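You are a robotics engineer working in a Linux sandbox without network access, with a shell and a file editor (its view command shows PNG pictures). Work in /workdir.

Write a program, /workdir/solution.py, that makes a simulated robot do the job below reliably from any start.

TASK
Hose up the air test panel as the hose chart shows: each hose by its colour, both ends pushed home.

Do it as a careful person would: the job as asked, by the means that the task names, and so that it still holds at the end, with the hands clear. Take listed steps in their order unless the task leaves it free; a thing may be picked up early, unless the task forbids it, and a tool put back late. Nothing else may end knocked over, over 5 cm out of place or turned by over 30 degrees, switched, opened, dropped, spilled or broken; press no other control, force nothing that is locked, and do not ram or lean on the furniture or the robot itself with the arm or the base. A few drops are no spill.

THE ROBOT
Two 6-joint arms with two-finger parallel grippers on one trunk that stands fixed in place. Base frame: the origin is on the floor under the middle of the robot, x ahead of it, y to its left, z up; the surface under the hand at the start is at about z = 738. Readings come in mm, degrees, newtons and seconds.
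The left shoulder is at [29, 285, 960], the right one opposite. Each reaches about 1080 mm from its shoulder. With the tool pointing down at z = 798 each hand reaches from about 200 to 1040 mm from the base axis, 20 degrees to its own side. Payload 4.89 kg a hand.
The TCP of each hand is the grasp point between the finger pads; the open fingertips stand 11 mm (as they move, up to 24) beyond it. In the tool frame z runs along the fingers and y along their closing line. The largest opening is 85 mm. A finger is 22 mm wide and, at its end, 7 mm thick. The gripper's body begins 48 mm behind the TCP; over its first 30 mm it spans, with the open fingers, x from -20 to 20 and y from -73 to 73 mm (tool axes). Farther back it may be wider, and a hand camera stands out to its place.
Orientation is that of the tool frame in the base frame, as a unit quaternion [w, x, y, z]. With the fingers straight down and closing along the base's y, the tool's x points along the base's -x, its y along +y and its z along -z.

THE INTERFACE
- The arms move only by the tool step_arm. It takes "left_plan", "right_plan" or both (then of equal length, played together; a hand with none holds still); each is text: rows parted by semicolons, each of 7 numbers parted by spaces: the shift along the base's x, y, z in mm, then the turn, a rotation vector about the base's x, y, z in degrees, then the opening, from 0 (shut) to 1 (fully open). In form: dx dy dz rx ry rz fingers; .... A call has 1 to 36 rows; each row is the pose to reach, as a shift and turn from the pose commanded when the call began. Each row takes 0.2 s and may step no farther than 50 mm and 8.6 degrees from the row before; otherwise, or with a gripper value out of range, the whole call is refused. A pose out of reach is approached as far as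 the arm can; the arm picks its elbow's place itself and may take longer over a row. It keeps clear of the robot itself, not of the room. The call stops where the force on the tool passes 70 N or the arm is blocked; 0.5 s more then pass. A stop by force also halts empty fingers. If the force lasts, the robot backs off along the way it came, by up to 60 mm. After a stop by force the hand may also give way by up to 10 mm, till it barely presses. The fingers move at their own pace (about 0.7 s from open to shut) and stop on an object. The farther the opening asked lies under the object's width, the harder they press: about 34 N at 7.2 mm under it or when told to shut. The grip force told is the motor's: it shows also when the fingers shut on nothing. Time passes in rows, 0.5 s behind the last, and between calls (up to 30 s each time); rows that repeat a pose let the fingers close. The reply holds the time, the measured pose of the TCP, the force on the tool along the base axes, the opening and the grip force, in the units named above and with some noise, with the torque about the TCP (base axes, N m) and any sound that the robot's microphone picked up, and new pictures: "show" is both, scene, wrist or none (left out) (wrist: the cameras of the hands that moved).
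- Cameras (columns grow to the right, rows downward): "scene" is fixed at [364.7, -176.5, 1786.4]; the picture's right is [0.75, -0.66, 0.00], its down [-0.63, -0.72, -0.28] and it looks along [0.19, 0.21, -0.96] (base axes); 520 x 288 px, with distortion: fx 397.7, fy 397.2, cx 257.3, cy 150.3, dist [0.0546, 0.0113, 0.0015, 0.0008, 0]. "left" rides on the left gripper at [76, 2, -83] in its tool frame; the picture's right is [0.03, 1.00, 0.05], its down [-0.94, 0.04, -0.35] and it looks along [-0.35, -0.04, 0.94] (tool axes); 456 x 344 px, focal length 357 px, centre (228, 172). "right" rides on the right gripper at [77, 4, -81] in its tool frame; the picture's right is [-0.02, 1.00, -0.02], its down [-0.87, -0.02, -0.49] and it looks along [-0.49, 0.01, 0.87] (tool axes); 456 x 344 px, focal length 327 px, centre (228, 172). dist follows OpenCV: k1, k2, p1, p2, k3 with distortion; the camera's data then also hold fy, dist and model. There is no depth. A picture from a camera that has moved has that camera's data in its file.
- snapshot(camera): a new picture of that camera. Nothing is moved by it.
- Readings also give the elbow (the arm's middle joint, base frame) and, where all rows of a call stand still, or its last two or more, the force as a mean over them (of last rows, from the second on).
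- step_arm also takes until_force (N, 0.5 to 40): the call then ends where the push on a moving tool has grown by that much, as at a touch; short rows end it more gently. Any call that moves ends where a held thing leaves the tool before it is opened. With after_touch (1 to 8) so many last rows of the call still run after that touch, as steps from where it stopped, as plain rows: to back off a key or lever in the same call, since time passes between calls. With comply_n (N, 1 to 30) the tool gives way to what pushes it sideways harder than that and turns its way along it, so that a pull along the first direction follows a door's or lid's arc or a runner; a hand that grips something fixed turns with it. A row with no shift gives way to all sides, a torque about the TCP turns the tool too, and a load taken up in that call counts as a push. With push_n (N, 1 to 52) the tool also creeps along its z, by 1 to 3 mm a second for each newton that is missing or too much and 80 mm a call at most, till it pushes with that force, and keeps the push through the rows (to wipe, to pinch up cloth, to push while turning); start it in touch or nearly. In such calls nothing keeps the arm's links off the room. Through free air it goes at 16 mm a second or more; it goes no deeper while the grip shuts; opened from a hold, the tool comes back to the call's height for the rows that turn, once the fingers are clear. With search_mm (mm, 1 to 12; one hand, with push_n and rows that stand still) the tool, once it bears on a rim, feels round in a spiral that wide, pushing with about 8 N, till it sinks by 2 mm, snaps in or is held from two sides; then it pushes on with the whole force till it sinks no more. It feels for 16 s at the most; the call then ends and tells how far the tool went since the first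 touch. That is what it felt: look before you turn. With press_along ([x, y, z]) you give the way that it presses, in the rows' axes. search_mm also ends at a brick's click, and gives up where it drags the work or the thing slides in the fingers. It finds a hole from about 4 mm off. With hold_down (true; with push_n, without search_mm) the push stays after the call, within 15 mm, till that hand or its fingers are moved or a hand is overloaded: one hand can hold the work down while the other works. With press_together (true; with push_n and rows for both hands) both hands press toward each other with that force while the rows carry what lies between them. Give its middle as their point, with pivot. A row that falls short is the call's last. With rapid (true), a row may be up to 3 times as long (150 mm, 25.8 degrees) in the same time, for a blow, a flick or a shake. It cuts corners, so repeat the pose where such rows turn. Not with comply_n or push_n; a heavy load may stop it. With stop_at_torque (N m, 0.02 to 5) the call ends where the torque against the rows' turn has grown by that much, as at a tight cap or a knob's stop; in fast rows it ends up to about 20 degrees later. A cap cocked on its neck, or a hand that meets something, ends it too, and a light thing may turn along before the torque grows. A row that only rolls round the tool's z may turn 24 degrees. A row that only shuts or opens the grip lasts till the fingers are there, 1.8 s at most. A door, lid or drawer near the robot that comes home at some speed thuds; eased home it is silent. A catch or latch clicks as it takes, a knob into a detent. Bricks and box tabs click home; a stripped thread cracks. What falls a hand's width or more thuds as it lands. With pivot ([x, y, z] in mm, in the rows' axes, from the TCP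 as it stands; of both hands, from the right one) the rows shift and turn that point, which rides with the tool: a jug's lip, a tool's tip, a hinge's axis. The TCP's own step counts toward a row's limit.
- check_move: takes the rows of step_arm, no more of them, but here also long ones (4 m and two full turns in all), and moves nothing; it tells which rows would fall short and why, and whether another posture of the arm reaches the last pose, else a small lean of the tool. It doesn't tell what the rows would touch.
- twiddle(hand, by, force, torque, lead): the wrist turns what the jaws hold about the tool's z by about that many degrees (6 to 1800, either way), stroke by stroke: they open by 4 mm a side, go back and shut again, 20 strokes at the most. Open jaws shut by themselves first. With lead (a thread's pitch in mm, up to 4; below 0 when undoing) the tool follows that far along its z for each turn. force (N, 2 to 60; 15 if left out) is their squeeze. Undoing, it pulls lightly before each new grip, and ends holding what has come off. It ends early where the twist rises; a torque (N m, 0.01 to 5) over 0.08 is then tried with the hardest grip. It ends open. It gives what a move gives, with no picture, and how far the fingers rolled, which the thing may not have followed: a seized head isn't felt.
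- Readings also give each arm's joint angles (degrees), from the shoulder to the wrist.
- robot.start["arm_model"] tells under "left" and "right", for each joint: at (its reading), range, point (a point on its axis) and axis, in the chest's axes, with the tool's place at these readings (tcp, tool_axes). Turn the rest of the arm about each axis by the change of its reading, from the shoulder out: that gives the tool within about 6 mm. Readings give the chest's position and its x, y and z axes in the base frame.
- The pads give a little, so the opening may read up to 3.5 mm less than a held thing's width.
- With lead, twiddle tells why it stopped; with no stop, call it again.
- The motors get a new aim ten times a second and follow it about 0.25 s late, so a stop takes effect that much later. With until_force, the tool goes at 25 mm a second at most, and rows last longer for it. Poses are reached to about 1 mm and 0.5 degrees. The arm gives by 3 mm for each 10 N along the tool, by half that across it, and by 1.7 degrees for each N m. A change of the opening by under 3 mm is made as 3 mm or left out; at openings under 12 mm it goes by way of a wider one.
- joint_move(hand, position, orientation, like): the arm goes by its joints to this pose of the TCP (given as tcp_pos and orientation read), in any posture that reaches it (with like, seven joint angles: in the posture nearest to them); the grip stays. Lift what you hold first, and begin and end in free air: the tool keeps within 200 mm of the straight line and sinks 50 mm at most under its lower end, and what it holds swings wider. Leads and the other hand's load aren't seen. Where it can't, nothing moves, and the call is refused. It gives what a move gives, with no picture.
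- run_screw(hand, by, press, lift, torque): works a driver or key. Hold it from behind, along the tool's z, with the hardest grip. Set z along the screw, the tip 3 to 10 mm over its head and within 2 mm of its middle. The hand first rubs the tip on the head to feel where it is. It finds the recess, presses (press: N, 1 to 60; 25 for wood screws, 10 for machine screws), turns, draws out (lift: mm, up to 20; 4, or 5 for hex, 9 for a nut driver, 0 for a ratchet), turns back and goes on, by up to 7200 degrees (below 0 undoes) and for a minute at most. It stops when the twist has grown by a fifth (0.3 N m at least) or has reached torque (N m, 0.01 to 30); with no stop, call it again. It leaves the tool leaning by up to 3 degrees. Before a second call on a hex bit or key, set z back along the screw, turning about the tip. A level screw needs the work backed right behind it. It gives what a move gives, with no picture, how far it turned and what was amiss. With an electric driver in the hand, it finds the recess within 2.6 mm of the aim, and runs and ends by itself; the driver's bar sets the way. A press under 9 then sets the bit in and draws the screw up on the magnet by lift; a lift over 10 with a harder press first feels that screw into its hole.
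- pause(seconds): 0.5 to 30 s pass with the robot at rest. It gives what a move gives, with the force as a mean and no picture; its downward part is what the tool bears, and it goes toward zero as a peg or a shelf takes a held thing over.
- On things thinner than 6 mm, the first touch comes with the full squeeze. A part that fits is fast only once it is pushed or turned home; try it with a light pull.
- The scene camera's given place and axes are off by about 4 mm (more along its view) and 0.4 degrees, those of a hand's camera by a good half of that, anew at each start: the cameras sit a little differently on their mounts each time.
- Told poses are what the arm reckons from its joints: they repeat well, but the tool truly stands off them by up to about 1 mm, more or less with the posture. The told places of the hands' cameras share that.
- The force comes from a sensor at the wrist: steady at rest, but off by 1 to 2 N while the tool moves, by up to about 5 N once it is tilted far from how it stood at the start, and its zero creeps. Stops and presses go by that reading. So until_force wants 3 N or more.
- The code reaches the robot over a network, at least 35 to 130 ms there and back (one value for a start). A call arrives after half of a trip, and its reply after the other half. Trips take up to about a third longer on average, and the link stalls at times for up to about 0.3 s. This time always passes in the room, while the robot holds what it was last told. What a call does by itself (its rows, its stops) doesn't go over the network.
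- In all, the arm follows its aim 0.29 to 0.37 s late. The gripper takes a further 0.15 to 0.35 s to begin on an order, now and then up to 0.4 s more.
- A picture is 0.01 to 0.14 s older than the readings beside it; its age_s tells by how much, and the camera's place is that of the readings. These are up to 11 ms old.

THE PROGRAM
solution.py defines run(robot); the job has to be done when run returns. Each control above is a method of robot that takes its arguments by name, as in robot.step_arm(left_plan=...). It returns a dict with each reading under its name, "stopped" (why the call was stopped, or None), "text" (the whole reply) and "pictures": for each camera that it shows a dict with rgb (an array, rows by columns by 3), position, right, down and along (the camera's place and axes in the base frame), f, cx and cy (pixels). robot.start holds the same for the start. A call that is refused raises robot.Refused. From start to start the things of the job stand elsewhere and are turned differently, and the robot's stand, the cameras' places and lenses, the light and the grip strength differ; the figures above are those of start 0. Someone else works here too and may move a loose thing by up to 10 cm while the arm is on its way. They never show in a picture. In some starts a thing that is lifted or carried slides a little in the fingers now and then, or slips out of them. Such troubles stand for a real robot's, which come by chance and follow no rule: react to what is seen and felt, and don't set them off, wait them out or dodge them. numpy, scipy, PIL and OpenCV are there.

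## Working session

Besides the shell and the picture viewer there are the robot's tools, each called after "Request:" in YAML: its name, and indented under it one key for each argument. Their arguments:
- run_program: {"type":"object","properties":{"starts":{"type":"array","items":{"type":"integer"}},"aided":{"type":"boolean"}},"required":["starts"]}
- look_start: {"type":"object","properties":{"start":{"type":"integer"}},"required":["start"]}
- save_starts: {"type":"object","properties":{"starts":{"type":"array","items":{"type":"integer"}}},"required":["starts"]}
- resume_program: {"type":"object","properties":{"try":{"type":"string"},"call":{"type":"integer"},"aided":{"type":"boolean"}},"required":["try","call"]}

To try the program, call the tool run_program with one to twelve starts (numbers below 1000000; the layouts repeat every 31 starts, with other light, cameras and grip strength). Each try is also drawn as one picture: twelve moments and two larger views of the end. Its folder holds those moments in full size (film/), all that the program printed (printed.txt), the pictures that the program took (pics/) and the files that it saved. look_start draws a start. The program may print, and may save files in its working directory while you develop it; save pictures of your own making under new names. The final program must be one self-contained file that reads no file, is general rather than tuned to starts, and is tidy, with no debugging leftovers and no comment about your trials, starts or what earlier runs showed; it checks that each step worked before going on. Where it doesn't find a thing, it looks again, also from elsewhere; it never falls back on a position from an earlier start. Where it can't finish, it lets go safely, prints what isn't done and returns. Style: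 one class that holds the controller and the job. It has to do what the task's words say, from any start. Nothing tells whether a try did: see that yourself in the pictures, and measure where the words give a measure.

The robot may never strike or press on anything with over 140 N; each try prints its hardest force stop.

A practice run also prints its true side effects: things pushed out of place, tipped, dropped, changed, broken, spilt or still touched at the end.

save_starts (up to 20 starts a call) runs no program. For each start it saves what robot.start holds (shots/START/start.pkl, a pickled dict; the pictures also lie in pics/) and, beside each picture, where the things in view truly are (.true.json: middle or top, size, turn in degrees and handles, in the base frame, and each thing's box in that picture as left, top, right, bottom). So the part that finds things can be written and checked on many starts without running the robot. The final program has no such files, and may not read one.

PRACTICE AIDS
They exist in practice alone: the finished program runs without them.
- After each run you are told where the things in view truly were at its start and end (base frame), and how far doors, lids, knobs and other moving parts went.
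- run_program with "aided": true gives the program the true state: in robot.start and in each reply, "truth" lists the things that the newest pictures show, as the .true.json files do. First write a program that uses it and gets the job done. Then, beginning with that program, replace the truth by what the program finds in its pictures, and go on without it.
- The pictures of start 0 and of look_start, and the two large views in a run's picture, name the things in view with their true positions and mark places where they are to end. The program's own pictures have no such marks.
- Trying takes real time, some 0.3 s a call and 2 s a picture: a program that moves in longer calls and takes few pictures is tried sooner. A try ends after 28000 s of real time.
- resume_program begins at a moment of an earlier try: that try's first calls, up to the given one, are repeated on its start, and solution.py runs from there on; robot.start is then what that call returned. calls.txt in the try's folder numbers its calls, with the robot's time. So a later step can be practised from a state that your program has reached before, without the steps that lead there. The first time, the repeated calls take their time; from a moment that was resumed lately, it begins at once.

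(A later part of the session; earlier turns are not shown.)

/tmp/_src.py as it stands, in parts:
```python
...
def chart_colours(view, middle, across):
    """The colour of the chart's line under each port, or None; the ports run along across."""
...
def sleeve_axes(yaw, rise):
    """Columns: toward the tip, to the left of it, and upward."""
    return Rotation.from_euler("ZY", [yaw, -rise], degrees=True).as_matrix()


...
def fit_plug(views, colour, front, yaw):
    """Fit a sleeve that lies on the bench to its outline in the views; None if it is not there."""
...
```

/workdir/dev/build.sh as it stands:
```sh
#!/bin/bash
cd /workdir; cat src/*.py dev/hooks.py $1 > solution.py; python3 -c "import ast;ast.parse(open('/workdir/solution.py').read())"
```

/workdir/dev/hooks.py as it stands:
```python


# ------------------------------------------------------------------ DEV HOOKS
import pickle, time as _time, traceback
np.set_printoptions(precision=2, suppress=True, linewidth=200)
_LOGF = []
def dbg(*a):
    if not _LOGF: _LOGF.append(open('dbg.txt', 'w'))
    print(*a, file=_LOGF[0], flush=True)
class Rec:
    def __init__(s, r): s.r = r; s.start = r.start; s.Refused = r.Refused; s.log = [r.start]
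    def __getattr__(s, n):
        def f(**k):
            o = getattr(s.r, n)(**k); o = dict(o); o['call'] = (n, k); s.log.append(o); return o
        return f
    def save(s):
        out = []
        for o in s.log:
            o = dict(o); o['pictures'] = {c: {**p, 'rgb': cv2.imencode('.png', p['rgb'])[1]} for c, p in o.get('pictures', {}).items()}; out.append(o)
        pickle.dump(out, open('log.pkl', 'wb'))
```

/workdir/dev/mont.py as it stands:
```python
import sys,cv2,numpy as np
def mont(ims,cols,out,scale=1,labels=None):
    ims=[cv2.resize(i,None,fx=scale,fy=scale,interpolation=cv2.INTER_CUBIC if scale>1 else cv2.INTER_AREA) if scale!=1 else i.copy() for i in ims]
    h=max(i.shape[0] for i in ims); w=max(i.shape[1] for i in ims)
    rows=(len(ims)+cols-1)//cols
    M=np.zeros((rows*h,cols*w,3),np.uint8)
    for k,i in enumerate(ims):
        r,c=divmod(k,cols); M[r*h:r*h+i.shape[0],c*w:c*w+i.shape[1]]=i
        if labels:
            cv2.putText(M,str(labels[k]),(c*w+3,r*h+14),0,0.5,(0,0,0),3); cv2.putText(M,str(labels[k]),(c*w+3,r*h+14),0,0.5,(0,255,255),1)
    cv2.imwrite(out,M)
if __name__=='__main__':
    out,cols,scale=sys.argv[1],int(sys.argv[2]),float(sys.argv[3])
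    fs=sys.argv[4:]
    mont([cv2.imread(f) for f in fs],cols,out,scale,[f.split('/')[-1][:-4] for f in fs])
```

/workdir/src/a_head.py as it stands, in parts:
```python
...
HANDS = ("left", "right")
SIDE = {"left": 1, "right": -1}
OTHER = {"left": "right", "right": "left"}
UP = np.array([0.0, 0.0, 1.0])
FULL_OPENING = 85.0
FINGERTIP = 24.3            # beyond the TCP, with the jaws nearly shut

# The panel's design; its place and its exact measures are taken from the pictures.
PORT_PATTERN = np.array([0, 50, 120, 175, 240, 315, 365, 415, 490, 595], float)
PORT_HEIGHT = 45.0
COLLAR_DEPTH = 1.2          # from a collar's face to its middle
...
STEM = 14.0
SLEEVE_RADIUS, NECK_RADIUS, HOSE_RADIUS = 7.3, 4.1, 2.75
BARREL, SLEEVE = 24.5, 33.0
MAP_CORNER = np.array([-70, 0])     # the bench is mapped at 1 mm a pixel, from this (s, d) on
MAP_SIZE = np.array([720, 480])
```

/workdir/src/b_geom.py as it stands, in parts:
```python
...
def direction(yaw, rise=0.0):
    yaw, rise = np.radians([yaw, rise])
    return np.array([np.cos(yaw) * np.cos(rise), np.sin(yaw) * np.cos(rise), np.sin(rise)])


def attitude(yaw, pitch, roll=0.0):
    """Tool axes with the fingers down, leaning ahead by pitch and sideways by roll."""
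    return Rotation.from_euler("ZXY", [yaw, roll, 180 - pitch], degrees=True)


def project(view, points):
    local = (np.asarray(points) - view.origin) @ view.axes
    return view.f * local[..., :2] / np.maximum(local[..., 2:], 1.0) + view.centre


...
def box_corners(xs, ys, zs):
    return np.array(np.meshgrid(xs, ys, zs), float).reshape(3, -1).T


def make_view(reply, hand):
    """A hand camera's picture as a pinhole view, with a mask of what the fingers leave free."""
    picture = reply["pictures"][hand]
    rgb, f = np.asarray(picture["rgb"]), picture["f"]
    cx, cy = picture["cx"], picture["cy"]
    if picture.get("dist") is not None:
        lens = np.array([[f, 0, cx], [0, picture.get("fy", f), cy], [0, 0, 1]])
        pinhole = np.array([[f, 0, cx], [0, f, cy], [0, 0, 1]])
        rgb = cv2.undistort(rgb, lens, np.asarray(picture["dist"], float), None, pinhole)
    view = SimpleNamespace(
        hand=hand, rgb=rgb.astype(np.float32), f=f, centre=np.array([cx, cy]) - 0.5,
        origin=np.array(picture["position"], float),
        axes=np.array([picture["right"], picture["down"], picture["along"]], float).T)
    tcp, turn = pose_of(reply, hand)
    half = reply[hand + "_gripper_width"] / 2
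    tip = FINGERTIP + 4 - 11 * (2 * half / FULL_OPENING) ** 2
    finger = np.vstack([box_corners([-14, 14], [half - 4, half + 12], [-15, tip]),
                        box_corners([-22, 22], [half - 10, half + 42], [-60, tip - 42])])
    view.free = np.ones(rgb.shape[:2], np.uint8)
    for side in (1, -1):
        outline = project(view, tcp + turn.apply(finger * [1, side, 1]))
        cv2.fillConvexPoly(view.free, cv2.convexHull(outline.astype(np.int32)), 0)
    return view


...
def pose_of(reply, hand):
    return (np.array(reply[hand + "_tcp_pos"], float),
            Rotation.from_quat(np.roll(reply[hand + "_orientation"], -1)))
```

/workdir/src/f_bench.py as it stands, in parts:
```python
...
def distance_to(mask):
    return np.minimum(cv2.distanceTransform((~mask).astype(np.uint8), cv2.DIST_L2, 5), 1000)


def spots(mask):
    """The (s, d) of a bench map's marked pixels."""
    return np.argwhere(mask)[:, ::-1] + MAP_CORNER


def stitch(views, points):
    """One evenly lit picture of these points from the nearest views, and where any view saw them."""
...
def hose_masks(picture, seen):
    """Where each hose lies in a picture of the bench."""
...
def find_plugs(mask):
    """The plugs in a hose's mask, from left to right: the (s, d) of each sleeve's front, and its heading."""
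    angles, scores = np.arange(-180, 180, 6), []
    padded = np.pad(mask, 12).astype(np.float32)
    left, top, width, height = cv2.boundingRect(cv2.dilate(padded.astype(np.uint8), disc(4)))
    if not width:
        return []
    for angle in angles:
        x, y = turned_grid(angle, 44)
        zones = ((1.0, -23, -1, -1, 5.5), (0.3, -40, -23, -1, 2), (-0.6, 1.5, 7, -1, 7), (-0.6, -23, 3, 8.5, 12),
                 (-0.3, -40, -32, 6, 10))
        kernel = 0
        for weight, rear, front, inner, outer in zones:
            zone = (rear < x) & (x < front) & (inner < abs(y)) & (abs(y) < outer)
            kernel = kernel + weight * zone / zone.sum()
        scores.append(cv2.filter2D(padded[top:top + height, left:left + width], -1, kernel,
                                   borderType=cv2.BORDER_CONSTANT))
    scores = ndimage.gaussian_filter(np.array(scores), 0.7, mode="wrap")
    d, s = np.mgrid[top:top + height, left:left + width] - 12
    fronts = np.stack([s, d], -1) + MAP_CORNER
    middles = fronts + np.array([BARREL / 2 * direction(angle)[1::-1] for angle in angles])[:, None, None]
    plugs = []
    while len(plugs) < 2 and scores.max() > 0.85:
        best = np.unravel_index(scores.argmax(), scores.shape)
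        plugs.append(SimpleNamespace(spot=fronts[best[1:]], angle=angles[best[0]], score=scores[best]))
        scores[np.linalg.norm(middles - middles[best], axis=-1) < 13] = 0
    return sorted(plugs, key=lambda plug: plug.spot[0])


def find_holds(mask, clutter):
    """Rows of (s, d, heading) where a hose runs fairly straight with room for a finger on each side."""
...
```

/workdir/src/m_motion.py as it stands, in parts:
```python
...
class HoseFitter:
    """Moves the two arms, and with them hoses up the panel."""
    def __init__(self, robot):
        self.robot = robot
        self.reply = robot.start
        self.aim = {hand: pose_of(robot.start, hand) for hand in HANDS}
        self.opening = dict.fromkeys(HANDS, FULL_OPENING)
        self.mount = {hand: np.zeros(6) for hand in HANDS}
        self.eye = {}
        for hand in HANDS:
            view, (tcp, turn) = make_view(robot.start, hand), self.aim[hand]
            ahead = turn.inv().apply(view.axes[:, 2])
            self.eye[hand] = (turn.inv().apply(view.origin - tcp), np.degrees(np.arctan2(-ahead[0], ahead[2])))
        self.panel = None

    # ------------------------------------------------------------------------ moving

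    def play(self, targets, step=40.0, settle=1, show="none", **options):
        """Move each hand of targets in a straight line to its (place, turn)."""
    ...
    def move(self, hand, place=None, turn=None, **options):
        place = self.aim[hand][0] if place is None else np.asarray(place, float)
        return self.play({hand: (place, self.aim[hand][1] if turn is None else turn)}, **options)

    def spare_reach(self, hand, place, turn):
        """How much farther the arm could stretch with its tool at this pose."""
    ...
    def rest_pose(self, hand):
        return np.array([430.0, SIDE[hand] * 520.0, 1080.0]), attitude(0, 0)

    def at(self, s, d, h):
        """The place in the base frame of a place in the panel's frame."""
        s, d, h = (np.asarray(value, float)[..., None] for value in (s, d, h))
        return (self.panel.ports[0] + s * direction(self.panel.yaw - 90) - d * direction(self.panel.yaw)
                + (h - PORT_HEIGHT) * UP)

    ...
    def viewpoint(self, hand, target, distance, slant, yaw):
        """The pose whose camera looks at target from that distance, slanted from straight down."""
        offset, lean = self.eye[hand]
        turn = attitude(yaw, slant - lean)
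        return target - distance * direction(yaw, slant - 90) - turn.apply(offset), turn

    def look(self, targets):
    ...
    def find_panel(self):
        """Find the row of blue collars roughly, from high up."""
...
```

View /workdir/dev/a.png

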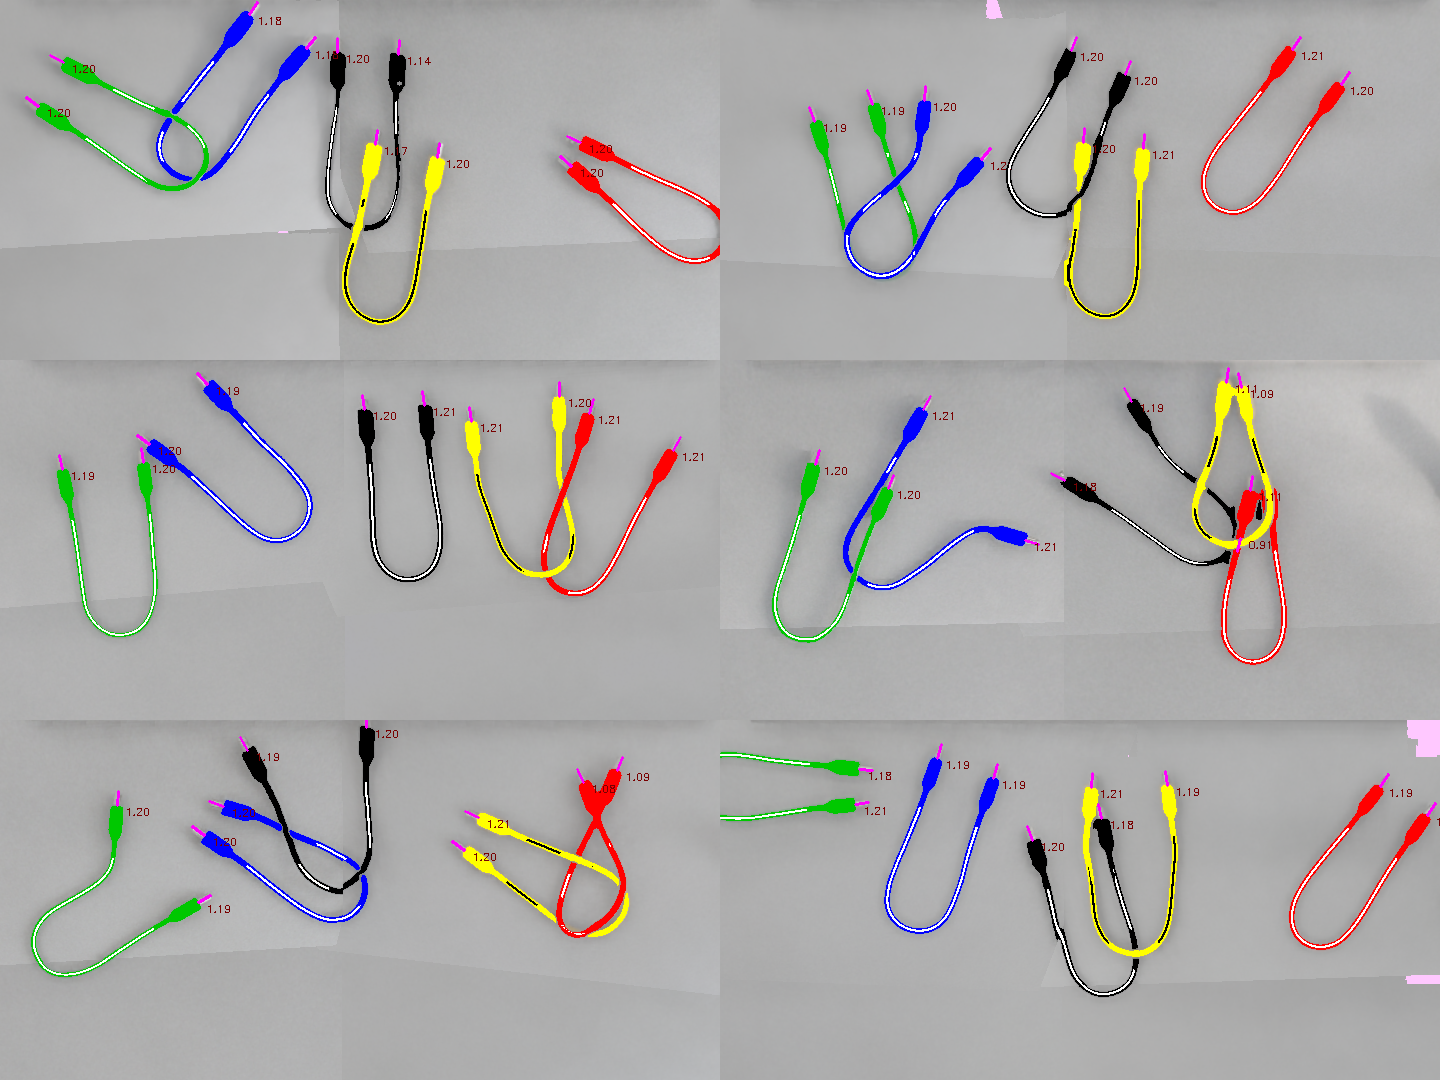

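```bash
cd /workdir && python3 - <<'E'
import re
s=open('src/a_head.py').read()
s=s.replace("FINGERTIP = 24.3            # beyond the TCP, with the jaws nearly shut\n","")
s=s.replace("MAP_SIZE = np.array([720, 480])\n","""MAP_SIZE = np.array([720, 480])

PLUG_OPENING, HOSE_OPENING = 26.0, 20.0
GRIP_SETBACK = 14.0         # from a sleeve's front to the middle of the fingers
PARKING_ROW = 425.0         # d of the bend of a hose that waits its turn
LANE = 75.0                 # half the width of the strip along which a hose is drawn to the panel
HARDEST_PUSH = 56.0
""")
open('src/a_head.py','w').write(s)
s=open('src/b_geom.py').read()
s=s.replace("tip = FINGERTIP + 4 - 11 * (2 * half / FULL_OPENING) ** 2","tip = finger_length(2 * half) + 5")
s=s.replace("def make_view(",'''def finger_length(opening):
    """How far the fingertips stand beyond the TCP."""
    return 24.8 - 13.8 * (max(opening, 0) / FULL_OPENING) ** 2.6


def finger_drop(turn, opening):
    """How far the fingers' lowest corner lies under the TCP."""
    half = opening / 2 + 7
    return -turn.apply(box_corners([-11, 11], [-half, half], [finger_length(opening)]))[:, 2].min()


def make_view(''')
open('src/b_geom.py','w').write(s)
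s=open('src/f_bench.py').read().replace("scores.max() > 0.85","scores.max() > 0.97")
open('src/f_bench.py','w').write(s)
s=open('src/m_motion.py').read()
s=s.replace("        self.panel = None\n","""        self.panel = None
        self.chart = None           # the colour that belongs in each port
        self.filled = set()         # the ports that hold their plug
        self.surveys = 0
""")
s=s.replace("    def at(self, s, d, h):",'''    def take_hand(self, poses):
        """The hand that reaches all these poses best, with the other one out of its way; or None."""
        spare = {hand: min(self.spare_reach(hand, *pose) for pose in poses) for hand in HANDS}
        hand = max(HANDS, key=spare.get)
        if spare[hand] < 12:
            return None
        self.move(OTHER[hand], *self.rest_pose(OTHER[hand]))
        return hand

    def set_fingers(self, hand, opening):
        """Open or shut the fingers; gives their width afterwards."""
        self.opening[hand] = opening
        self.move(hand, settle=4)
        return self.width(hand)

    def width(self, hand):
        return self.reply[hand + "_gripper_width"]

    def force(self, hand):
        return np.array(self.reply.get(hand + "_mean force", self.reply[hand + "_force"]), float)

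    def rise(self, hand, by):
        self.move(hand, self.aim[hand][0] + by * UP, step=20)

    def touch_down(self, hand, place, turn):
        """Lower the fingers until they touch the bench about there; gives its height, or None."""
        self.move(hand, place + 80 * UP, turn)
        self.move(hand, place + 22 * UP, step=15, settle=2)
        self.move(hand, place - 7 * UP, step=1.7, until_force=5)
        touch = pose_of(self.reply, hand)[0][2]
        dbg('  touch', hand, round(touch - place[2], 1), self.force(hand), self.reply["stopped"])
        if not self.reply["stopped"] or touch > place[2] + 4:
            self.rise(hand, 120)
            return None
        self.move(hand, np.r_[place[:2], touch + 0.8], turn)
        return touch - finger_drop(turn, self.opening[hand])

    def at(self, s, d, h):''')
open('src/m_motion.py','w').write(s)
E
cat > src/n_look.py <<'E'

    def read_chart(self):
        """Read the chart behind the panel until two looks agree."""
        readings = []
        for hand, shift, distance, slant in (("right", 30, 470, 68), ("left", -30, 470, 68), ("left", -110, 470, 62),
                                             ("right", 110, 470, 62), ("right", 0, 560, 66), ("left", 0, 560, 66),
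                                             ("left", 60, 400, 66), ("right", -60, 400, 66)):
            middle = self.at(self.panel.spacing[-1] / 2 + shift, -220, 210)
            self.move(OTHER[hand], *self.rest_pose(OTHER[hand]))
            view, = self.look({hand: self.viewpoint(hand, middle, distance, slant, self.panel.yaw)})
            colours = chart_colours(view, middle, direction(self.panel.yaw - 90))
            if colours and colours in readings:
                self.chart = colours
                return True
            readings.append(colours)
        return False

    def map_bench(self, views):
        """Where each hose lies according to these views; plugs that sit in their ports are left out."""
        for view in views:
            for s in self.panel.spacing[list(self.filled)]:
                corners = box_corners([s - 9, s + 9], [-5, SLEEVE + 5], [PORT_HEIGHT - 8, PORT_HEIGHT + 8])
                cv2.fillConvexPoly(view.free, cv2.convexHull(project(view, self.at(*corners.T)).astype(np.int32)), 0)
        d, s = np.indices(MAP_SIZE[::-1]) + MAP_CORNER[::-1, None, None]
        picture, seen = stitch(views, self.at(s, d, 6))
        masks = hose_masks(picture, seen)
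        dbg_map(picture, seen, masks)
        return SimpleNamespace(masks=masks, clutter=np.any(list(masks.values()), axis=0), views=views)

    def survey(self):
        """Map the whole bench with both cameras, each time from slightly different places."""
        self.surveys += 1
        middle = self.panel.spacing[-1] / 2 + 30 * (self.surveys % 3 - 1)
        self.opening = dict.fromkeys(HANDS, FULL_OPENING)
        views = []
        for d, slant in ((320, 8), (50, 24)):
            views += self.look({hand: self.viewpoint(hand, self.at(middle - SIDE[hand] * 200, d, 0), 430, slant,
                                                     self.panel.yaw) for hand in HANDS})
        return self.map_bench(views)

    def view_plug(self, hand, front, yaw):
        """Two close views of a plug, from behind its left and its right."""
        views = []
        for swing in (-32, 32):
            views += self.look({hand: self.viewpoint(hand, front + 12 * direction(yaw), 215, 30, yaw + swing)})
        return views
E
cat > src/o_hose.py <<'E'

    # ------------------------------------------------------------------------ laying hoses ready

    def ports_of(self, colour):
        return [port for port, wanted in enumerate(self.chart) if wanted == colour]

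    def lane_of(self, colour):
        """The s of a hose that lies ready: its right plug is then in front of its right port."""
        return self.panel.spacing[self.ports_of(colour)[1]] - 30

    def lies_ready(self, bench, colour):
        plugs = find_plugs(bench.masks[colour])
        if len(plugs) < 2:
            return False
        left, right = plugs
        return (abs(right.spot[0] - 30 - self.lane_of(colour)) < 40 and right.spot[1] > 150
                and right.spot[0] - left.spot[0] > 32 and max(abs(left.angle), abs(right.angle)) < 40)

    def in_the_way(self, bench, colour):
        """The loose hoses that have to be moved before this one is plugged in."""
        left, right = self.panel.spacing[self.ports_of(colour)]
        found = []
        for other in self.loose_hoses():
            s, d = spots(bench.masks[other]).T
            inside = (abs(s - self.lane_of(colour)) < LANE) | ((left - 45 < s) & (s < right + 45) & (d < 200))
            if other != colour and inside.sum() > 40:
                found.append(other)
        return found or ([] if self.lies_ready(bench, colour) else [colour])

    def loose_hoses(self):
        return [colour for colour in COLOURS if not self.filled.intersection(self.ports_of(colour))]

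    def clear_up(self, bench, colour, wanted):
        """Park one of the wanted hoses, or else one that lies on them; colour is the next to be fitted."""
        heap = list(wanted)
        for member in heap:
            near = distance_to(bench.masks[member]) < 4
            heap += [other for other in self.loose_hoses() if other not in heap and (near & bench.masks[other]).any()]
        options = []
        for member in heap:
            hold = find_bend(bench.masks[member], bench.clutter)
            if hold:
                covered = count_covers(bench.masks[member], bench.clutter)
                options.append((100 * min(covered, 2) + 60 * (member not in wanted) + hold.shortfall, member, hold))
        dbg(' clear_up', wanted, [(m, round(c)) for c, m, h in options])
        if options:
            _, member, hold = min(options)
            self.park_hose(bench, member, hold, self.parking_place(bench, member, colour))

    def parking_place(self, bench, member, colour):
        """The s of a clear place for member, near its own lane and out of colour's."""
        s, d = spots(bench.clutter & ~bench.masks[member]).T
        places = np.arange(0, self.panel.spacing[-1], 5.0)
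        if member != colour:
            places = places[abs(places - self.lane_of(colour)) > LANE + 48]
        crowd = (abs(s[d > PARKING_ROW - 205] - places[:, None]) < 52).sum(axis=1)
        return places[np.argmin(2 * crowd + abs(places - self.lane_of(member)))]

    def grip_hose(self, bench, colour, hold, swing, goal):
        """Take a hose at hold so that it can be turned by swing and brought to goal; gives the hand or None."""
        height = finger_length(HOSE_OPENING)
        start = self.at(*hold.spot, height)
        hand = self.take_hand([(place + lift * UP, attitude(0, 0)) for place in (start, goal) for lift in (0, 190)])
        if hand is None:
            return None
        shoulder = np.array([0, SIDE[hand] * 285, 0])
        bearing = np.mean([np.degrees(np.arctan2(*(place - shoulder)[1::-1])) for place in (start, goal)])
        yaw = self.panel.yaw + hold.angle
        yaw -= 180 * round((yaw + swing / 2 - bearing) / 180)
        self.opening[hand] = HOSE_OPENING
        seen = self.map_bench(self.look({hand: (start + 130 * UP, attitude(yaw, 0))}))
        holds = find_holds(seen.masks[colour], seen.clutter)
        gaps = np.linalg.norm(holds[:, :2] - hold.spot, axis=1)
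        if not len(gaps) or gaps.min() > 15:
            dbg('  hose not there', gaps.min() if len(gaps) else None)
            return None
        s, d, angle = holds[gaps.argmin()]
        yaw += (angle - hold.angle + 90) % 180 - 90
        if self.touch_down(hand, self.at(s, d, height), attitude(yaw, 0)) is None:
            return None
        width = self.set_fingers(hand, 0)
        dbg('  hose grip', colour, hand, (s, d), round(yaw), round(swing), width)
        if not 1.5 < width < 9:
            self.let_go(hand, HOSE_OPENING)
            return None
        return hand

    def park_hose(self, bench, colour, hold, s):
        """Lift a hose by its bend and lay it in the parking row with its plugs toward the panel."""
        goal = self.at(s, PARKING_ROW - min(hold.shortfall, 60), finger_length(0) + 3)
        hand = self.grip_hose(bench, colour, hold, -hold.heading, goal)
        if hand is None:
            return
        self.rise(hand, 190)
        turn = Rotation.from_euler("z", -hold.heading, degrees=True) * self.aim[hand][1]
        ahead = direction(self.panel.yaw)
        self.move(hand, goal + 80 * ahead + 190 * UP, turn, step=30, settle=3)
        dbg_truth(self, hand, colour)
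        self.move(hand, goal + 40 * ahead + 40 * UP, step=15)
        self.move(hand, goal, step=10)
        dbg('  parked', colour, s, self.width(hand))
        self.let_go(hand, HOSE_OPENING)
        dbg_truth(self, hand, colour)

    def let_go(self, hand, opening):
        self.set_fingers(hand, opening)
        self.rise(hand, 120)
E
cat >> src/f_bench.py <<'E'


def find_bend(mask, clutter):
    """The hold farthest from a hose's plugs, with their heading from it and how far it is from the very bend."""
    holds, plugs = find_holds(mask, clutter), find_plugs(mask)
    holds = holds[(holds[:, 0] < PORT_PATTERN[-1] + 20) & (holds[:, 1] > 50)]
    heads = [plug.spot for plug in plugs] or spots(distance_to(~mask) > 5)
    if not len(holds) or not len(heads):
        return None
    head = np.mean(heads, axis=0)
    lengths = np.linalg.norm(holds[:, :2] - head, axis=1)
    s, d, angle = holds[lengths.argmax()]
    return SimpleNamespace(spot=np.array([s, d]), angle=angle, heading=np.degrees(np.arctan2(s - head[0], d - head[1])),
                           shortfall=np.linalg.norm(spots(mask) - head, axis=1).max() - lengths.max())


def count_covers(mask, clutter):
    """How often other hoses cut through a hose's mask, and so lie on it."""
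    _, pieces = cv2.connectedComponents(mask.astype(np.uint8))
    return max(len(np.unique(pieces[mask & (distance_to(clutter & ~mask) < 4)])) - 1, 0)
E
cat > src/p_plug.py <<'E'

    # ------------------------------------------------------------------------ plugging in

    def grasp_pose(self, front, yaw, rise, pitch):
        """The pose with the fingertips on the bench on both sides of a sleeve."""
        turn = attitude(yaw, pitch)
        middle, fingers = front - GRIP_SETBACK * direction(yaw, rise), turn.apply(UP)
        z = self.at(0, 0, finger_drop(turn, PLUG_OPENING))[2]
        return middle + fingers * (z - middle[2]) / fingers[2], turn

    def plan_grasp(self, front, yaw, rise, port):
        """The hand, and the least lean of it at the port, that reach both the plug and the port."""
        for pitch in (15, 20, 25, 30):
            turn = attitude(self.panel.yaw, pitch)
            pushing = self.at(self.panel.spacing[port], -5, PORT_HEIGHT + 40) - 20 * turn.apply(UP)
            hand = self.take_hand([self.grasp_pose(front, yaw, rise, pitch + rise), (pushing, turn)])
            if hand:
                return hand, pitch
        return None, None

    def pick_plug(self, colour, seen, port):
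        """Take up a plug that the survey showed; gives how it sits in which hand, or None."""
        front, yaw = self.at(*seen.spot, SLEEVE_RADIUS), self.panel.yaw + seen.angle
        hand, pitch = self.plan_grasp(front, yaw, 0, port)
        if hand is None:
            dbg('  no hand')
            return None
        self.opening[hand] = FULL_OPENING
        plug = fit_plug(self.view_plug(hand, front, yaw), colour, front, yaw)
        dbg('  plug', colour, hand, pitch, seen.spot, seen.angle, plug and (plug.front - front, round(plug.yaw - self.panel.yaw, 1), round(plug.rise, 1), round(plug.size, 3), round(plug.share, 2)))
        dbg_truth(self, hand, colour, False)
        if plug is None:
            return None
        self.opening[hand] = PLUG_OPENING
        bench = self.touch_down(hand, *self.grasp_pose(plug.front, plug.yaw, plug.rise, pitch + plug.rise))
        if bench is None:
            return None
        width = self.set_fingers(hand, 0)
        if abs(width - 2 * SLEEVE_RADIUS * plug.size) > 2.5:
            dbg('  bad width', width)
            self.let_go(hand, PLUG_OPENING)
            return None
        resting = bench + width / 2 + BARREL * max(direction(0, plug.rise)[2], 0)
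        dbg('  width', width, 'z vision-rest', round(plug.front[2] - resting, 1), self.force(hand))
        if plug.front[2] < resting + 2.5:
            plug.front[2] = resting
        place, turn = pose_of(self.reply, hand)
        return SimpleNamespace(hand=hand, pitch=pitch, width=width, stem=STEM * plug.size, origin=(place, turn),
                               front=turn.inv().apply(plug.front - place) * [1, 0, 1], colour=colour)

    def carry(self, grip, s, d, h):
        """Bring the held plug, pointing at the panel, with its sleeve's front to this place."""
        turn = attitude(self.panel.yaw, grip.pitch)
        self.move(grip.hand, self.at(s, d, h) + self.panel.offset[grip.hand] - turn.apply(grip.front), turn, step=15)
        return self.width(grip.hand) > grip.width - 2

    def push_home(self, grip, port):
        """Push the held plug into the port in small steps, yielding to side forces; True once it is fast."""
        hand, axes = grip.hand, sleeve_axes(self.panel.yaw, 0)
        seated = (self.at(self.panel.spacing[port], COLLAR_DEPTH, PORT_HEIGHT) + self.panel.offset[hand]
                  - self.aim[hand][1].apply(grip.front))
        for aside in ((0, 0), (0, 2.5), (0, -2.5), (2.5, 0), (-2.5, 0)):
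            aim = np.array([-grip.stem - 5, *aside])
            self.move(hand, seated + axes @ aim, step=6, settle=3)
            unloaded, gap, snapped = self.force(hand), np.inf, False
            aim[0] += 4
            for _ in range(24):
                aim[0] += 2.5
                self.move(hand, seated + axes @ aim, step=1.5, settle=2)
                force = (self.force(hand) - unloaded) @ axes
                before, gap = gap, (seated - pose_of(self.reply, hand)[0]) @ axes[:, 0]
                snapped |= "heard: snap" in self.reply["text"]
                dbg('    ', aim, (pose_of(self.reply, hand)[0] - seated) @ axes, force, np.array(self.reply[hand + '_torque']) @ axes, snapped, self.width(hand))
                if gap > grip.stem - 2.5 and -force[0] > 20:
                    break
                if snapped and gap < 4 and -force[0] > 25 and before - gap < 0.5:
                    self.move(hand, pose_of(self.reply, hand)[0] - 0.5 * axes[:, 0], step=3)
                    return True
                if -force[0] > HARDEST_PUSH - 6 or gap < -5:
                    self.move(hand, pose_of(self.reply, hand)[0] - 0.5 * axes[:, 0], step=3)
                    return False
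                if gap < grip.stem - 1:
                    aim[1:] += np.clip(0.25 * force[1:], -1, 1)
            self.move(hand, seated + axes @ [-grip.stem - 5, *aside], step=3)
        return False

    def plug_in(self, colour, seen, port):
        grip = self.pick_plug(colour, seen, port)
        if grip is None:
            return
        s = self.panel.spacing[port]
        height = PORT_HEIGHT + (45 if self.filled.intersection(self.ports_of(colour)) else 0)
        self.rise(grip.hand, height - SLEEVE_RADIUS)
        way = ((seen.spot[0], max(seen.spot[1], 45), height), (s, 45, height), (s, 28, PORT_HEIGHT))
        if all(self.carry(grip, *point) for point in way) and self.push_home(grip, port):
            self.filled.add(port)
        dbg('  plugged', port, port in self.filled, self.force(grip.hand))
        self.let_go(grip.hand, PLUG_OPENING)
        dbg_truth(self, grip.hand, colour)
E
cat > src/q_job.py <<'E'

    # ------------------------------------------------------------------------ the whole job

    def fit_hose(self, colour):
        for _ in range(10):
            empty = [port for port in self.ports_of(colour) if port not in self.filled]
            if not empty:
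                return
            bench = self.survey()
            dbg('round', colour, empty, 'call', len(self.robot.log), 't', self.reply['clock'])
            wanted = self.in_the_way(bench, colour) if len(empty) == 2 else []
            plugs = find_plugs(bench.masks[colour])
            if wanted:
                self.clear_up(bench, colour, wanted)
            elif plugs:
                self.plug_in(colour, plugs[-1], empty[-1])

    def work(self):
        if not self.find_panel():
            print("Not done: the panel's ports were not found.")
        elif not self.read_chart():
            print("Not done: the hose chart could not be read.")
        else:
            dbg_panel(self)
            for colour in sorted(COLOURS, key=self.lane_of):
                self.fit_hose(colour)
        self.play({hand: self.rest_pose(hand) for hand in HANDS})
E
cat >> dev/hooks.py <<'E'
_N = [0]
def dbg_map(M, seen, ms):
    COL={'red':(0,0,255),'yellow':(0,255,255),'green':(0,200,0),'blue':(255,0,0),'black':(0,0,0)}
    a=M.clip(0,255)[:,:,::-1].astype('u1'); o=(a*0.3+150).astype('u1'); o[~seen]=(255,200,255)
    for c,m in ms.items(): o[m]=COL[c]
    cv2.imwrite('map%03d.jpg'%_N[0],np.hstack([a,o])); dbg(' map',_N[0]); _N[0]+=1
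def dbg_panel(J):
    P=J.panel; dbg('panel',P.ports[0],round(P.yaw,2),P.offset['left'],round(P.error,2),J.chart); pickle.dump({**vars(P),'chart':J.chart},open('panel.pkl','wb'))
def to_panel(J,p):
    v=np.array(p)-J.panel.ports[0]; return np.array([v@direction(J.panel.yaw-90),-v@direction(J.panel.yaw),v[2]+45])
def dbg_truth(J, hand, colour, snap=True):
    if 'truth' not in J.robot.start: return
    o = J.robot.snapshot(camera=hand) if snap else J.reply
    dbg('   truth', [(to_panel(J,t['centre']).round().astype(int).tolist(), round((t['yaw']+90-J.panel.yaw+180)%360-180), t['tilt']-90) for t in o.get('truth',[]) if t['name']==colour+' hose plug'], 'tcp', to_panel(J,J.aim[hand][0]).round())
E
cat > dev/run_dev.py <<'E'
def run(robot):
    r=Rec(robot); J=HoseFitter(r)
    try: J.work()
    except Exception: dbg(traceback.format_exc()); print('EXC')
    print('filled',sorted(J.filled),'calls',len(r.log)); r.save()
E
dev/build.sh dev/run_dev.py
```

```text
(no output)
```

Request:
run_program:
  starts: [0,1,2,9]
  aided: true

```text
start 0: the program ran to its end; ended at 1323 s after 489 calls; force stops 0; side effects: none; picture: runs/010_start0/film.png
truly, at the start (base frame, mm): green air hose middle [573.0, 293.0, 743.0]; green hose plug middle [678.0, 315.0, 746.0], turned -111.0 degrees; green hose plug middle [647.0, 208.0, 746.0], turned -115.0 degrees; blue air hose middle [566.0, 141.0, 743.0]; blue hose plug middle [662.0, 175.0, 746.0], turned -88.0 degrees; blue hose plug middle [664.0, 115.0, 746.0], turned -88.0 degrees; black air hose middle [515.0, -68.0, 746.0]; black hose plug middle [590.0, 5.0, 746.0], turned -63.0 degrees; black hose plug middle [616.0, -61.0, 747.0], turned -68.0 degrees; yellow air hose middle [557.0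, -82.0, 746.0]; yellow hose plug middle [627.0, -141.0, 747.0], turned -146.0 degrees; yellow hose plug middle [604.0, -173.0, 746.0], turned -146.0 degrees; red air hose middle [436.0, -177.0, 743.0]; red hose plug middle [534.0, -153.0, 746.0], turned -94.0 degrees; red hose plug middle [531.0, -213.0, 746.0], turned -93.0 degrees; black regulator bonnet middle [513.0, -420.0, 778.0], turned -145.0 degrees
truly, at the end (base frame, mm): green air hose middle [373.0, 282.0, 744.0]; green hose plug middle [457.0, 323.0, 747.0], turned -120.0 degrees; green hose plug middle [467.0, 235.0, 746.0], turned -76.0 degrees; blue air hose middle [552.0, 179.0, 774.0]; blue hose plug middle [495.0, 136.0, 747.0], turned 97.0 degrees; blue hose plug middle [471.0, 192.0, 746.0], turned 108.0 degrees; black air hose middle [287.0, -24.0, 771.0]; black hose plug middle [373.0, 11.0, 747.0], turned -97.0 degrees; black hose plug middle [353.0, -97.0, 746.0], turned -111.0 degrees; yellow air hose middle [352.0, 77.0, 755.0]; yellow hose plug middle [404.0, 195.0, 748.0], turned -47.0 degrees; yellow hose plug middle [452.0, -13.0, 751.0], turned -112.0 degrees; red air hose middle [291.0, -46.0, 773.0]; red hose plug middle [388.0, -49.0, 747.0], turned -129.0 degrees; red hose plug middle [275.0, -152.0, 746.0], turned -158.0 degrees; black regulator bonnet middle [513.0, -420.0, 778.0], turned -145.0 degrees
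filled [] calls 490

start 1: the program ran to its end; ended at 1037 s after 374 calls; force stops 0; side effects: none; picture: runs/010_start1/film.png
truly, at the start (base frame, mm): green air hose middle [664.0, 209.0, 740.0]; green hose plug middle [682.0, 308.0, 740.0], turned -27.0 degrees; green hose plug middle [729.0, 287.0, 740.0], turned -23.0 degrees; blue air hose middle [689.0, 147.0, 736.0]; blue hose plug middle [786.0, 124.0, 740.0], turned -123.0 degrees; blue hose plug middle [759.0, 66.0, 740.0], turned -124.0 degrees; black air hose middle [661.0, -11.0, 736.0]; black hose plug middle [757.0, 24.0, 740.0], turned -87.0 degrees; black hose plug middle [760.0, -36.0, 740.0], turned -87.0 degrees; yellow air hose middle [569.0, -40.0, 739.0]; yellow hose plug middle [670.0, -20.0, 741.0], turned -95.0 degrees; yellow hose plug middle [663.0, -83.0, 740.0], turned -98.0 degrees; red air hose middle [639.0, -316.0, 736.0]; red hose plug middle [670.0, -225.0, 740.0], turned -36.0 degrees; red hose plug middle [698.0, -234.0, 740.0], turned -21.0 degrees
truly, at the end (base frame, mm): red adjusting cap middle [626.0, -538.0, 742.0], turned -85.0 degrees; black regulator bonnet middle [661.0, -483.0, 769.0], turned -117.0 degrees
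filled [] calls 375

start 2: the program ran to its end; ended at 1959 s after 835 calls; force stops 0; side effects: none; picture: runs/010_start2/film.png
truly, at the start (base frame, mm): green air hose middle [664.0, 187.0, 749.0]; green hose plug middle [743.0, 249.0, 752.0], turned -69.0 degrees; green hose plug middle [764.0, 193.0, 752.0], turned -69.0 degrees; blue air hose middle [662.0, 165.0, 755.0]; blue hose plug middle [770.0, 146.0, 752.0], turned -94.0 degrees; blue hose plug middle [718.0, 93.0, 752.0], turned -127.0 degrees; black air hose middle [734.0, 10.0, 752.0]; black hose plug middle [834.0, 7.0, 753.0], turned -110.0 degrees; black hose plug middle [813.0, -50.0, 752.0], turned -109.0 degrees; yellow air hose middle [645.0, -45.0, 749.0]; yellow hose plug middle [741.0, -16.0, 752.0], turned -91.0 degrees; yellow hose plug middle [740.0, -76.0, 752.0], turned -91.0 degrees; red air hose middle [753.0, -186.0, 749.0]; red hose plug middle [851.0, -211.0, 752.0], turned -122.0 degrees; red hose plug middle [819.0, -262.0, 752.0], turned -122.0 degrees
truly, at the end (base frame, mm): green air hose middle [535.0, -153.0, 764.0]; green hose plug middle [662.0, -178.0, 757.0], turned 102.0 degrees; green hose plug middle [530.0, -29.0, 755.0], turned 154.0 degrees; blue air hose middle [527.0, 239.0, 772.0]; blue hose plug middle [635.0, 190.0, 759.0], turned -108.0 degrees; blue hose plug middle [477.0, 162.0, 764.0], turned 178.0 degrees; black air hose middle [567.0, -234.0, 763.0]; black hose plug middle [571.0, -353.0, 757.0], turned 22.0 degrees; black hose plug middle [680.0, -236.0, 754.0], turned 60.0 degrees; yellow air hose middle [534.0, 72.0, 782.0]; yellow hose plug middle [515.0, 159.0, 752.0], turned -16.0 degrees; yellow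 hose plug middle [595.0, 114.0, 753.0], turned -24.0 degrees; red air hose middle [523.0, -45.0, 753.0]; red hose plug middle [592.0, 22.0, 754.0], turned -76.0 degrees; red hose plug middle [630.0, -49.0, 752.0], turned -70.0 degrees; black regulator bonnet middle [720.0, -453.0, 783.0], turned -44.0 degrees
filled [] calls 836

start 9: the program ran to its end; ended at 1873 s after 784 calls; force stops 0; side effects: none; picture: runs/010_start9/film.png
truly, at the start (base frame, mm): green air hose middle [626.0, 262.0, 738.0]; green hose plug middle [735.0, 242.0, 741.0], turned -91.0 degrees; green hose plug middle [649.0, 163.0, 741.0], turned -147.0 degrees; blue air hose middle [693.0, 50.0, 738.0]; blue hose plug middle [717.0, 146.0, 741.0], turned -31.0 degrees; blue hose plug middle [750.0, 128.0, 741.0], turned -14.0 degrees; black air hose middle [725.0, 30.0, 748.0]; black hose plug middle [800.0, 111.0, 742.0], turned -55.0 degrees; black hose plug middle [828.0, -5.0, 742.0], turned -91.0 degrees; yellow air hose middle [694.0, -210.0, 741.0]; yellow hose plug middle [718.0, -117.0, 741.0], turned -33.0 degrees; yellow hose plug middle [753.0, -130.0, 741.0], turned -21.0 degrees; red air hose middle [705.0, -234.0, 751.0]; red hose plug middle [788.0, -226.0, 742.0], turned 115.0 degrees; red hose plug middle [801.0, -249.0, 742.0], turned 66.0 degrees; black regulator bonnet middle [724.0, -429.0, 771.0], turned -50.0 degrees
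truly, at the end (base frame, mm): green air hose middle [511.0, -195.0, 738.0]; green hose plug middle [628.0, -206.0, 741.0], turned -91.0 degrees; green hose plug middle [522.0, -303.0, 741.0], turned -147.0 degrees; blue air hose middle [729.0, 229.0, 767.0]; blue hose plug middle [819.0, 294.0, 778.0], turned -86.0 degrees; blue hose plug middle [827.0, 175.0, 778.0], turned -87.0 degrees; black air hose middle [470.0, 189.0, 743.0]; black hose plug middle [555.0, 258.0, 743.0], turned -65.0 degrees; black hose plug middle [569.0, 150.0, 742.0], turned -92.0 degrees; yellow air hose middle [473.0, -58.0, 752.0]; yellow hose plug middle [594.0, -69.0, 743.0], turned 112.0 degrees; yellow hose plug middle [495.0, 44.0, 746.0], turned 129.0 degrees; red air hose middle [484.0, 58.0, 740.0]; red hose plug middle [567.0, 11.0, 742.0], turned 87.0 degrees; red hose plug middle [588.0, 79.0, 741.0], turned 80.0 degrees; thrust bearing middle [700.0, -515.0, 738.0], turned -95.0 degrees
filled [0, 2] calls 785
```

```bash
cd /workdir && head -60 runs/010_start0/dbg.txt | cut -c1-200; python3 - <<'E'
import sys; sys.path.insert(0,'dev')
from mont import *
import glob
fs=sorted(glob.glob('runs/010_start0/map*.jpg'))[:16]
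mont([cv2.imread(f)[:,:720] for f in fs],4,'dev/a.png',0.6,range(16))
E
```

```text
panel [743.9  272.4  782.94] -3.98 [ 0.15 -0.36  0.1 ] 0.41 ('blue', 'yellow', 'blue', 'red', 'yellow', 'green', 'red', 'black', 'green', 'black')
 map 0
round blue [0, 2] call 24 t 56.8
 clear_up ['green'] [('green', 2)]
 map 1
  touch left 0.1 [0.3 0.9 0.3] stopped in row 16 (left hand): the force on the tool changed by as much as was asked; the commanded pose now lies on the row's line, as far along as the tool got
  hose grip green left (np.int64(-23), np.int64(231)) -104 15 5.6
   truth [([523, 347, 43], 5, -79), ([597, 340, 39], 6, -85)] tcp [560. 343. 218.]
  parked green 560.0 5.6
   truth [([518, 280, 8], -18, 0), ([610, 271, 8], 7, 0)] tcp [560. 423. 148.]
 map 2
round blue [0, 2] call 41 t 97.8
 clear_up ['blue'] [('blue', 2)]
 map 3
  touch left 0.3 [0.5 0.2 0.6] stopped in row 16 (left hand): the force on the tool changed by as much as was asked; the commanded pose now lies on the row's line, as far along as the tool got
  hose grip blue left (np.int64(153), np.int64(231)) -84 -7 5.6
   truth [([50, 350, 38], 2, -85), ([136, 337, 42], 3, -84)] tcp [ 90. 343. 218.]
  parked blue 90.0 5.6
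   truth [([29, 436, 47], 23, -43), ([115, 403, 26], 16, -50)] tcp [ 90. 423. 148.]
 map 4
round blue [0, 2] call 58 t 135.2
 clear_up ['black'] [('black', 277), ('yellow', 263), ('green', 62), ('blue', 162), ('red', 62)]
 map 5
  touch right 0.4 [-0.1 -0.2  0.3] stopped in row 15 (right hand): the force on the tool changed by as much as was asked; the commanded pose now lies on the row's line, as far along as the tool got
  hose grip green right (np.int64(550), np.int64(426)) 76 5 5.6
   truth [([502, 337, 62], -8, -83), ([593, 363, 38], -7, -73)] tcp [560. 343. 218.]
  parked green 560.0 5.6
   truth [([484, 300, 8], -6, 1), ([576, 271, 8], 28, 0)] tcp [560. 423. 148.]
 map 6
round blue [0, 2] call 75 t 175.3
 clear_up ['blue'] [('blue', 10)]
 map 7
  touch left 0.5 [0.3 0.3 1.2] stopped in row 16 (left hand): the force on the tool changed by as much as was asked; the commanded pose now lies on the row's line, as far along as the tool got
  hose grip blue left (np.int64(153), np.int64(183)) 86 -159 0.0
 map 8
round blue [0, 2] call 86 t 203.1
 clear_up ['blue'] [('blue', 7)]
 map 9
  touch left 0.5 [0.4 0.2 1.1] stopped in row 16 (left hand): the force on the tool changed by as much as was asked; the commanded pose now lies on the row's line, as far along as the tool got
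  hose grip blue left (np.int64(152), np.int64(182)) 86 -156 0.4
 map 10
round blue [0, 2] call 97 t 230.7
 clear_up ['blue'] [('blue', 10)]
 map 11
  touch left 0.5 [0.6 0.4 1.6] stopped in row 16 (left hand): the force on the tool changed by as much as was asked; the commanded pose now lies on the row's line, as far along as the tool got
  hose grip blue left (np.int64(152), np.int64(185)) 86 -155 0.0
 map 12
round blue [0, 2] call 108 t 258.6
 clear_up ['blue'] [('blue', 8)]
 map 13
  touch left 0.5 [0.6 0.3 1.6] stopped in row 16 (left hand): the force on the tool changed by as much as was asked; the commanded pose now lies on the row's line, as far along as the tool got
  hose grip blue left (np.int64(152), np.int64(186)) 86 -154 0.0
 map 14
round blue [0, 2] call 119 t 286.5
 clear_up ['blue'] [('blue', 7)]
 map 15
  touch left 0.7 [0.1 0.4 1.6] stopped in row 16 (left hand): the force on the tool changed by as much as was asked; the commanded pose now lies on the row's line, as far along as the tool got
  hose grip blue left (np.int64(152), np.int64(187)) 86 -154 0.0
 map 16
round blue [0, 2] call 130 t 314.0
```

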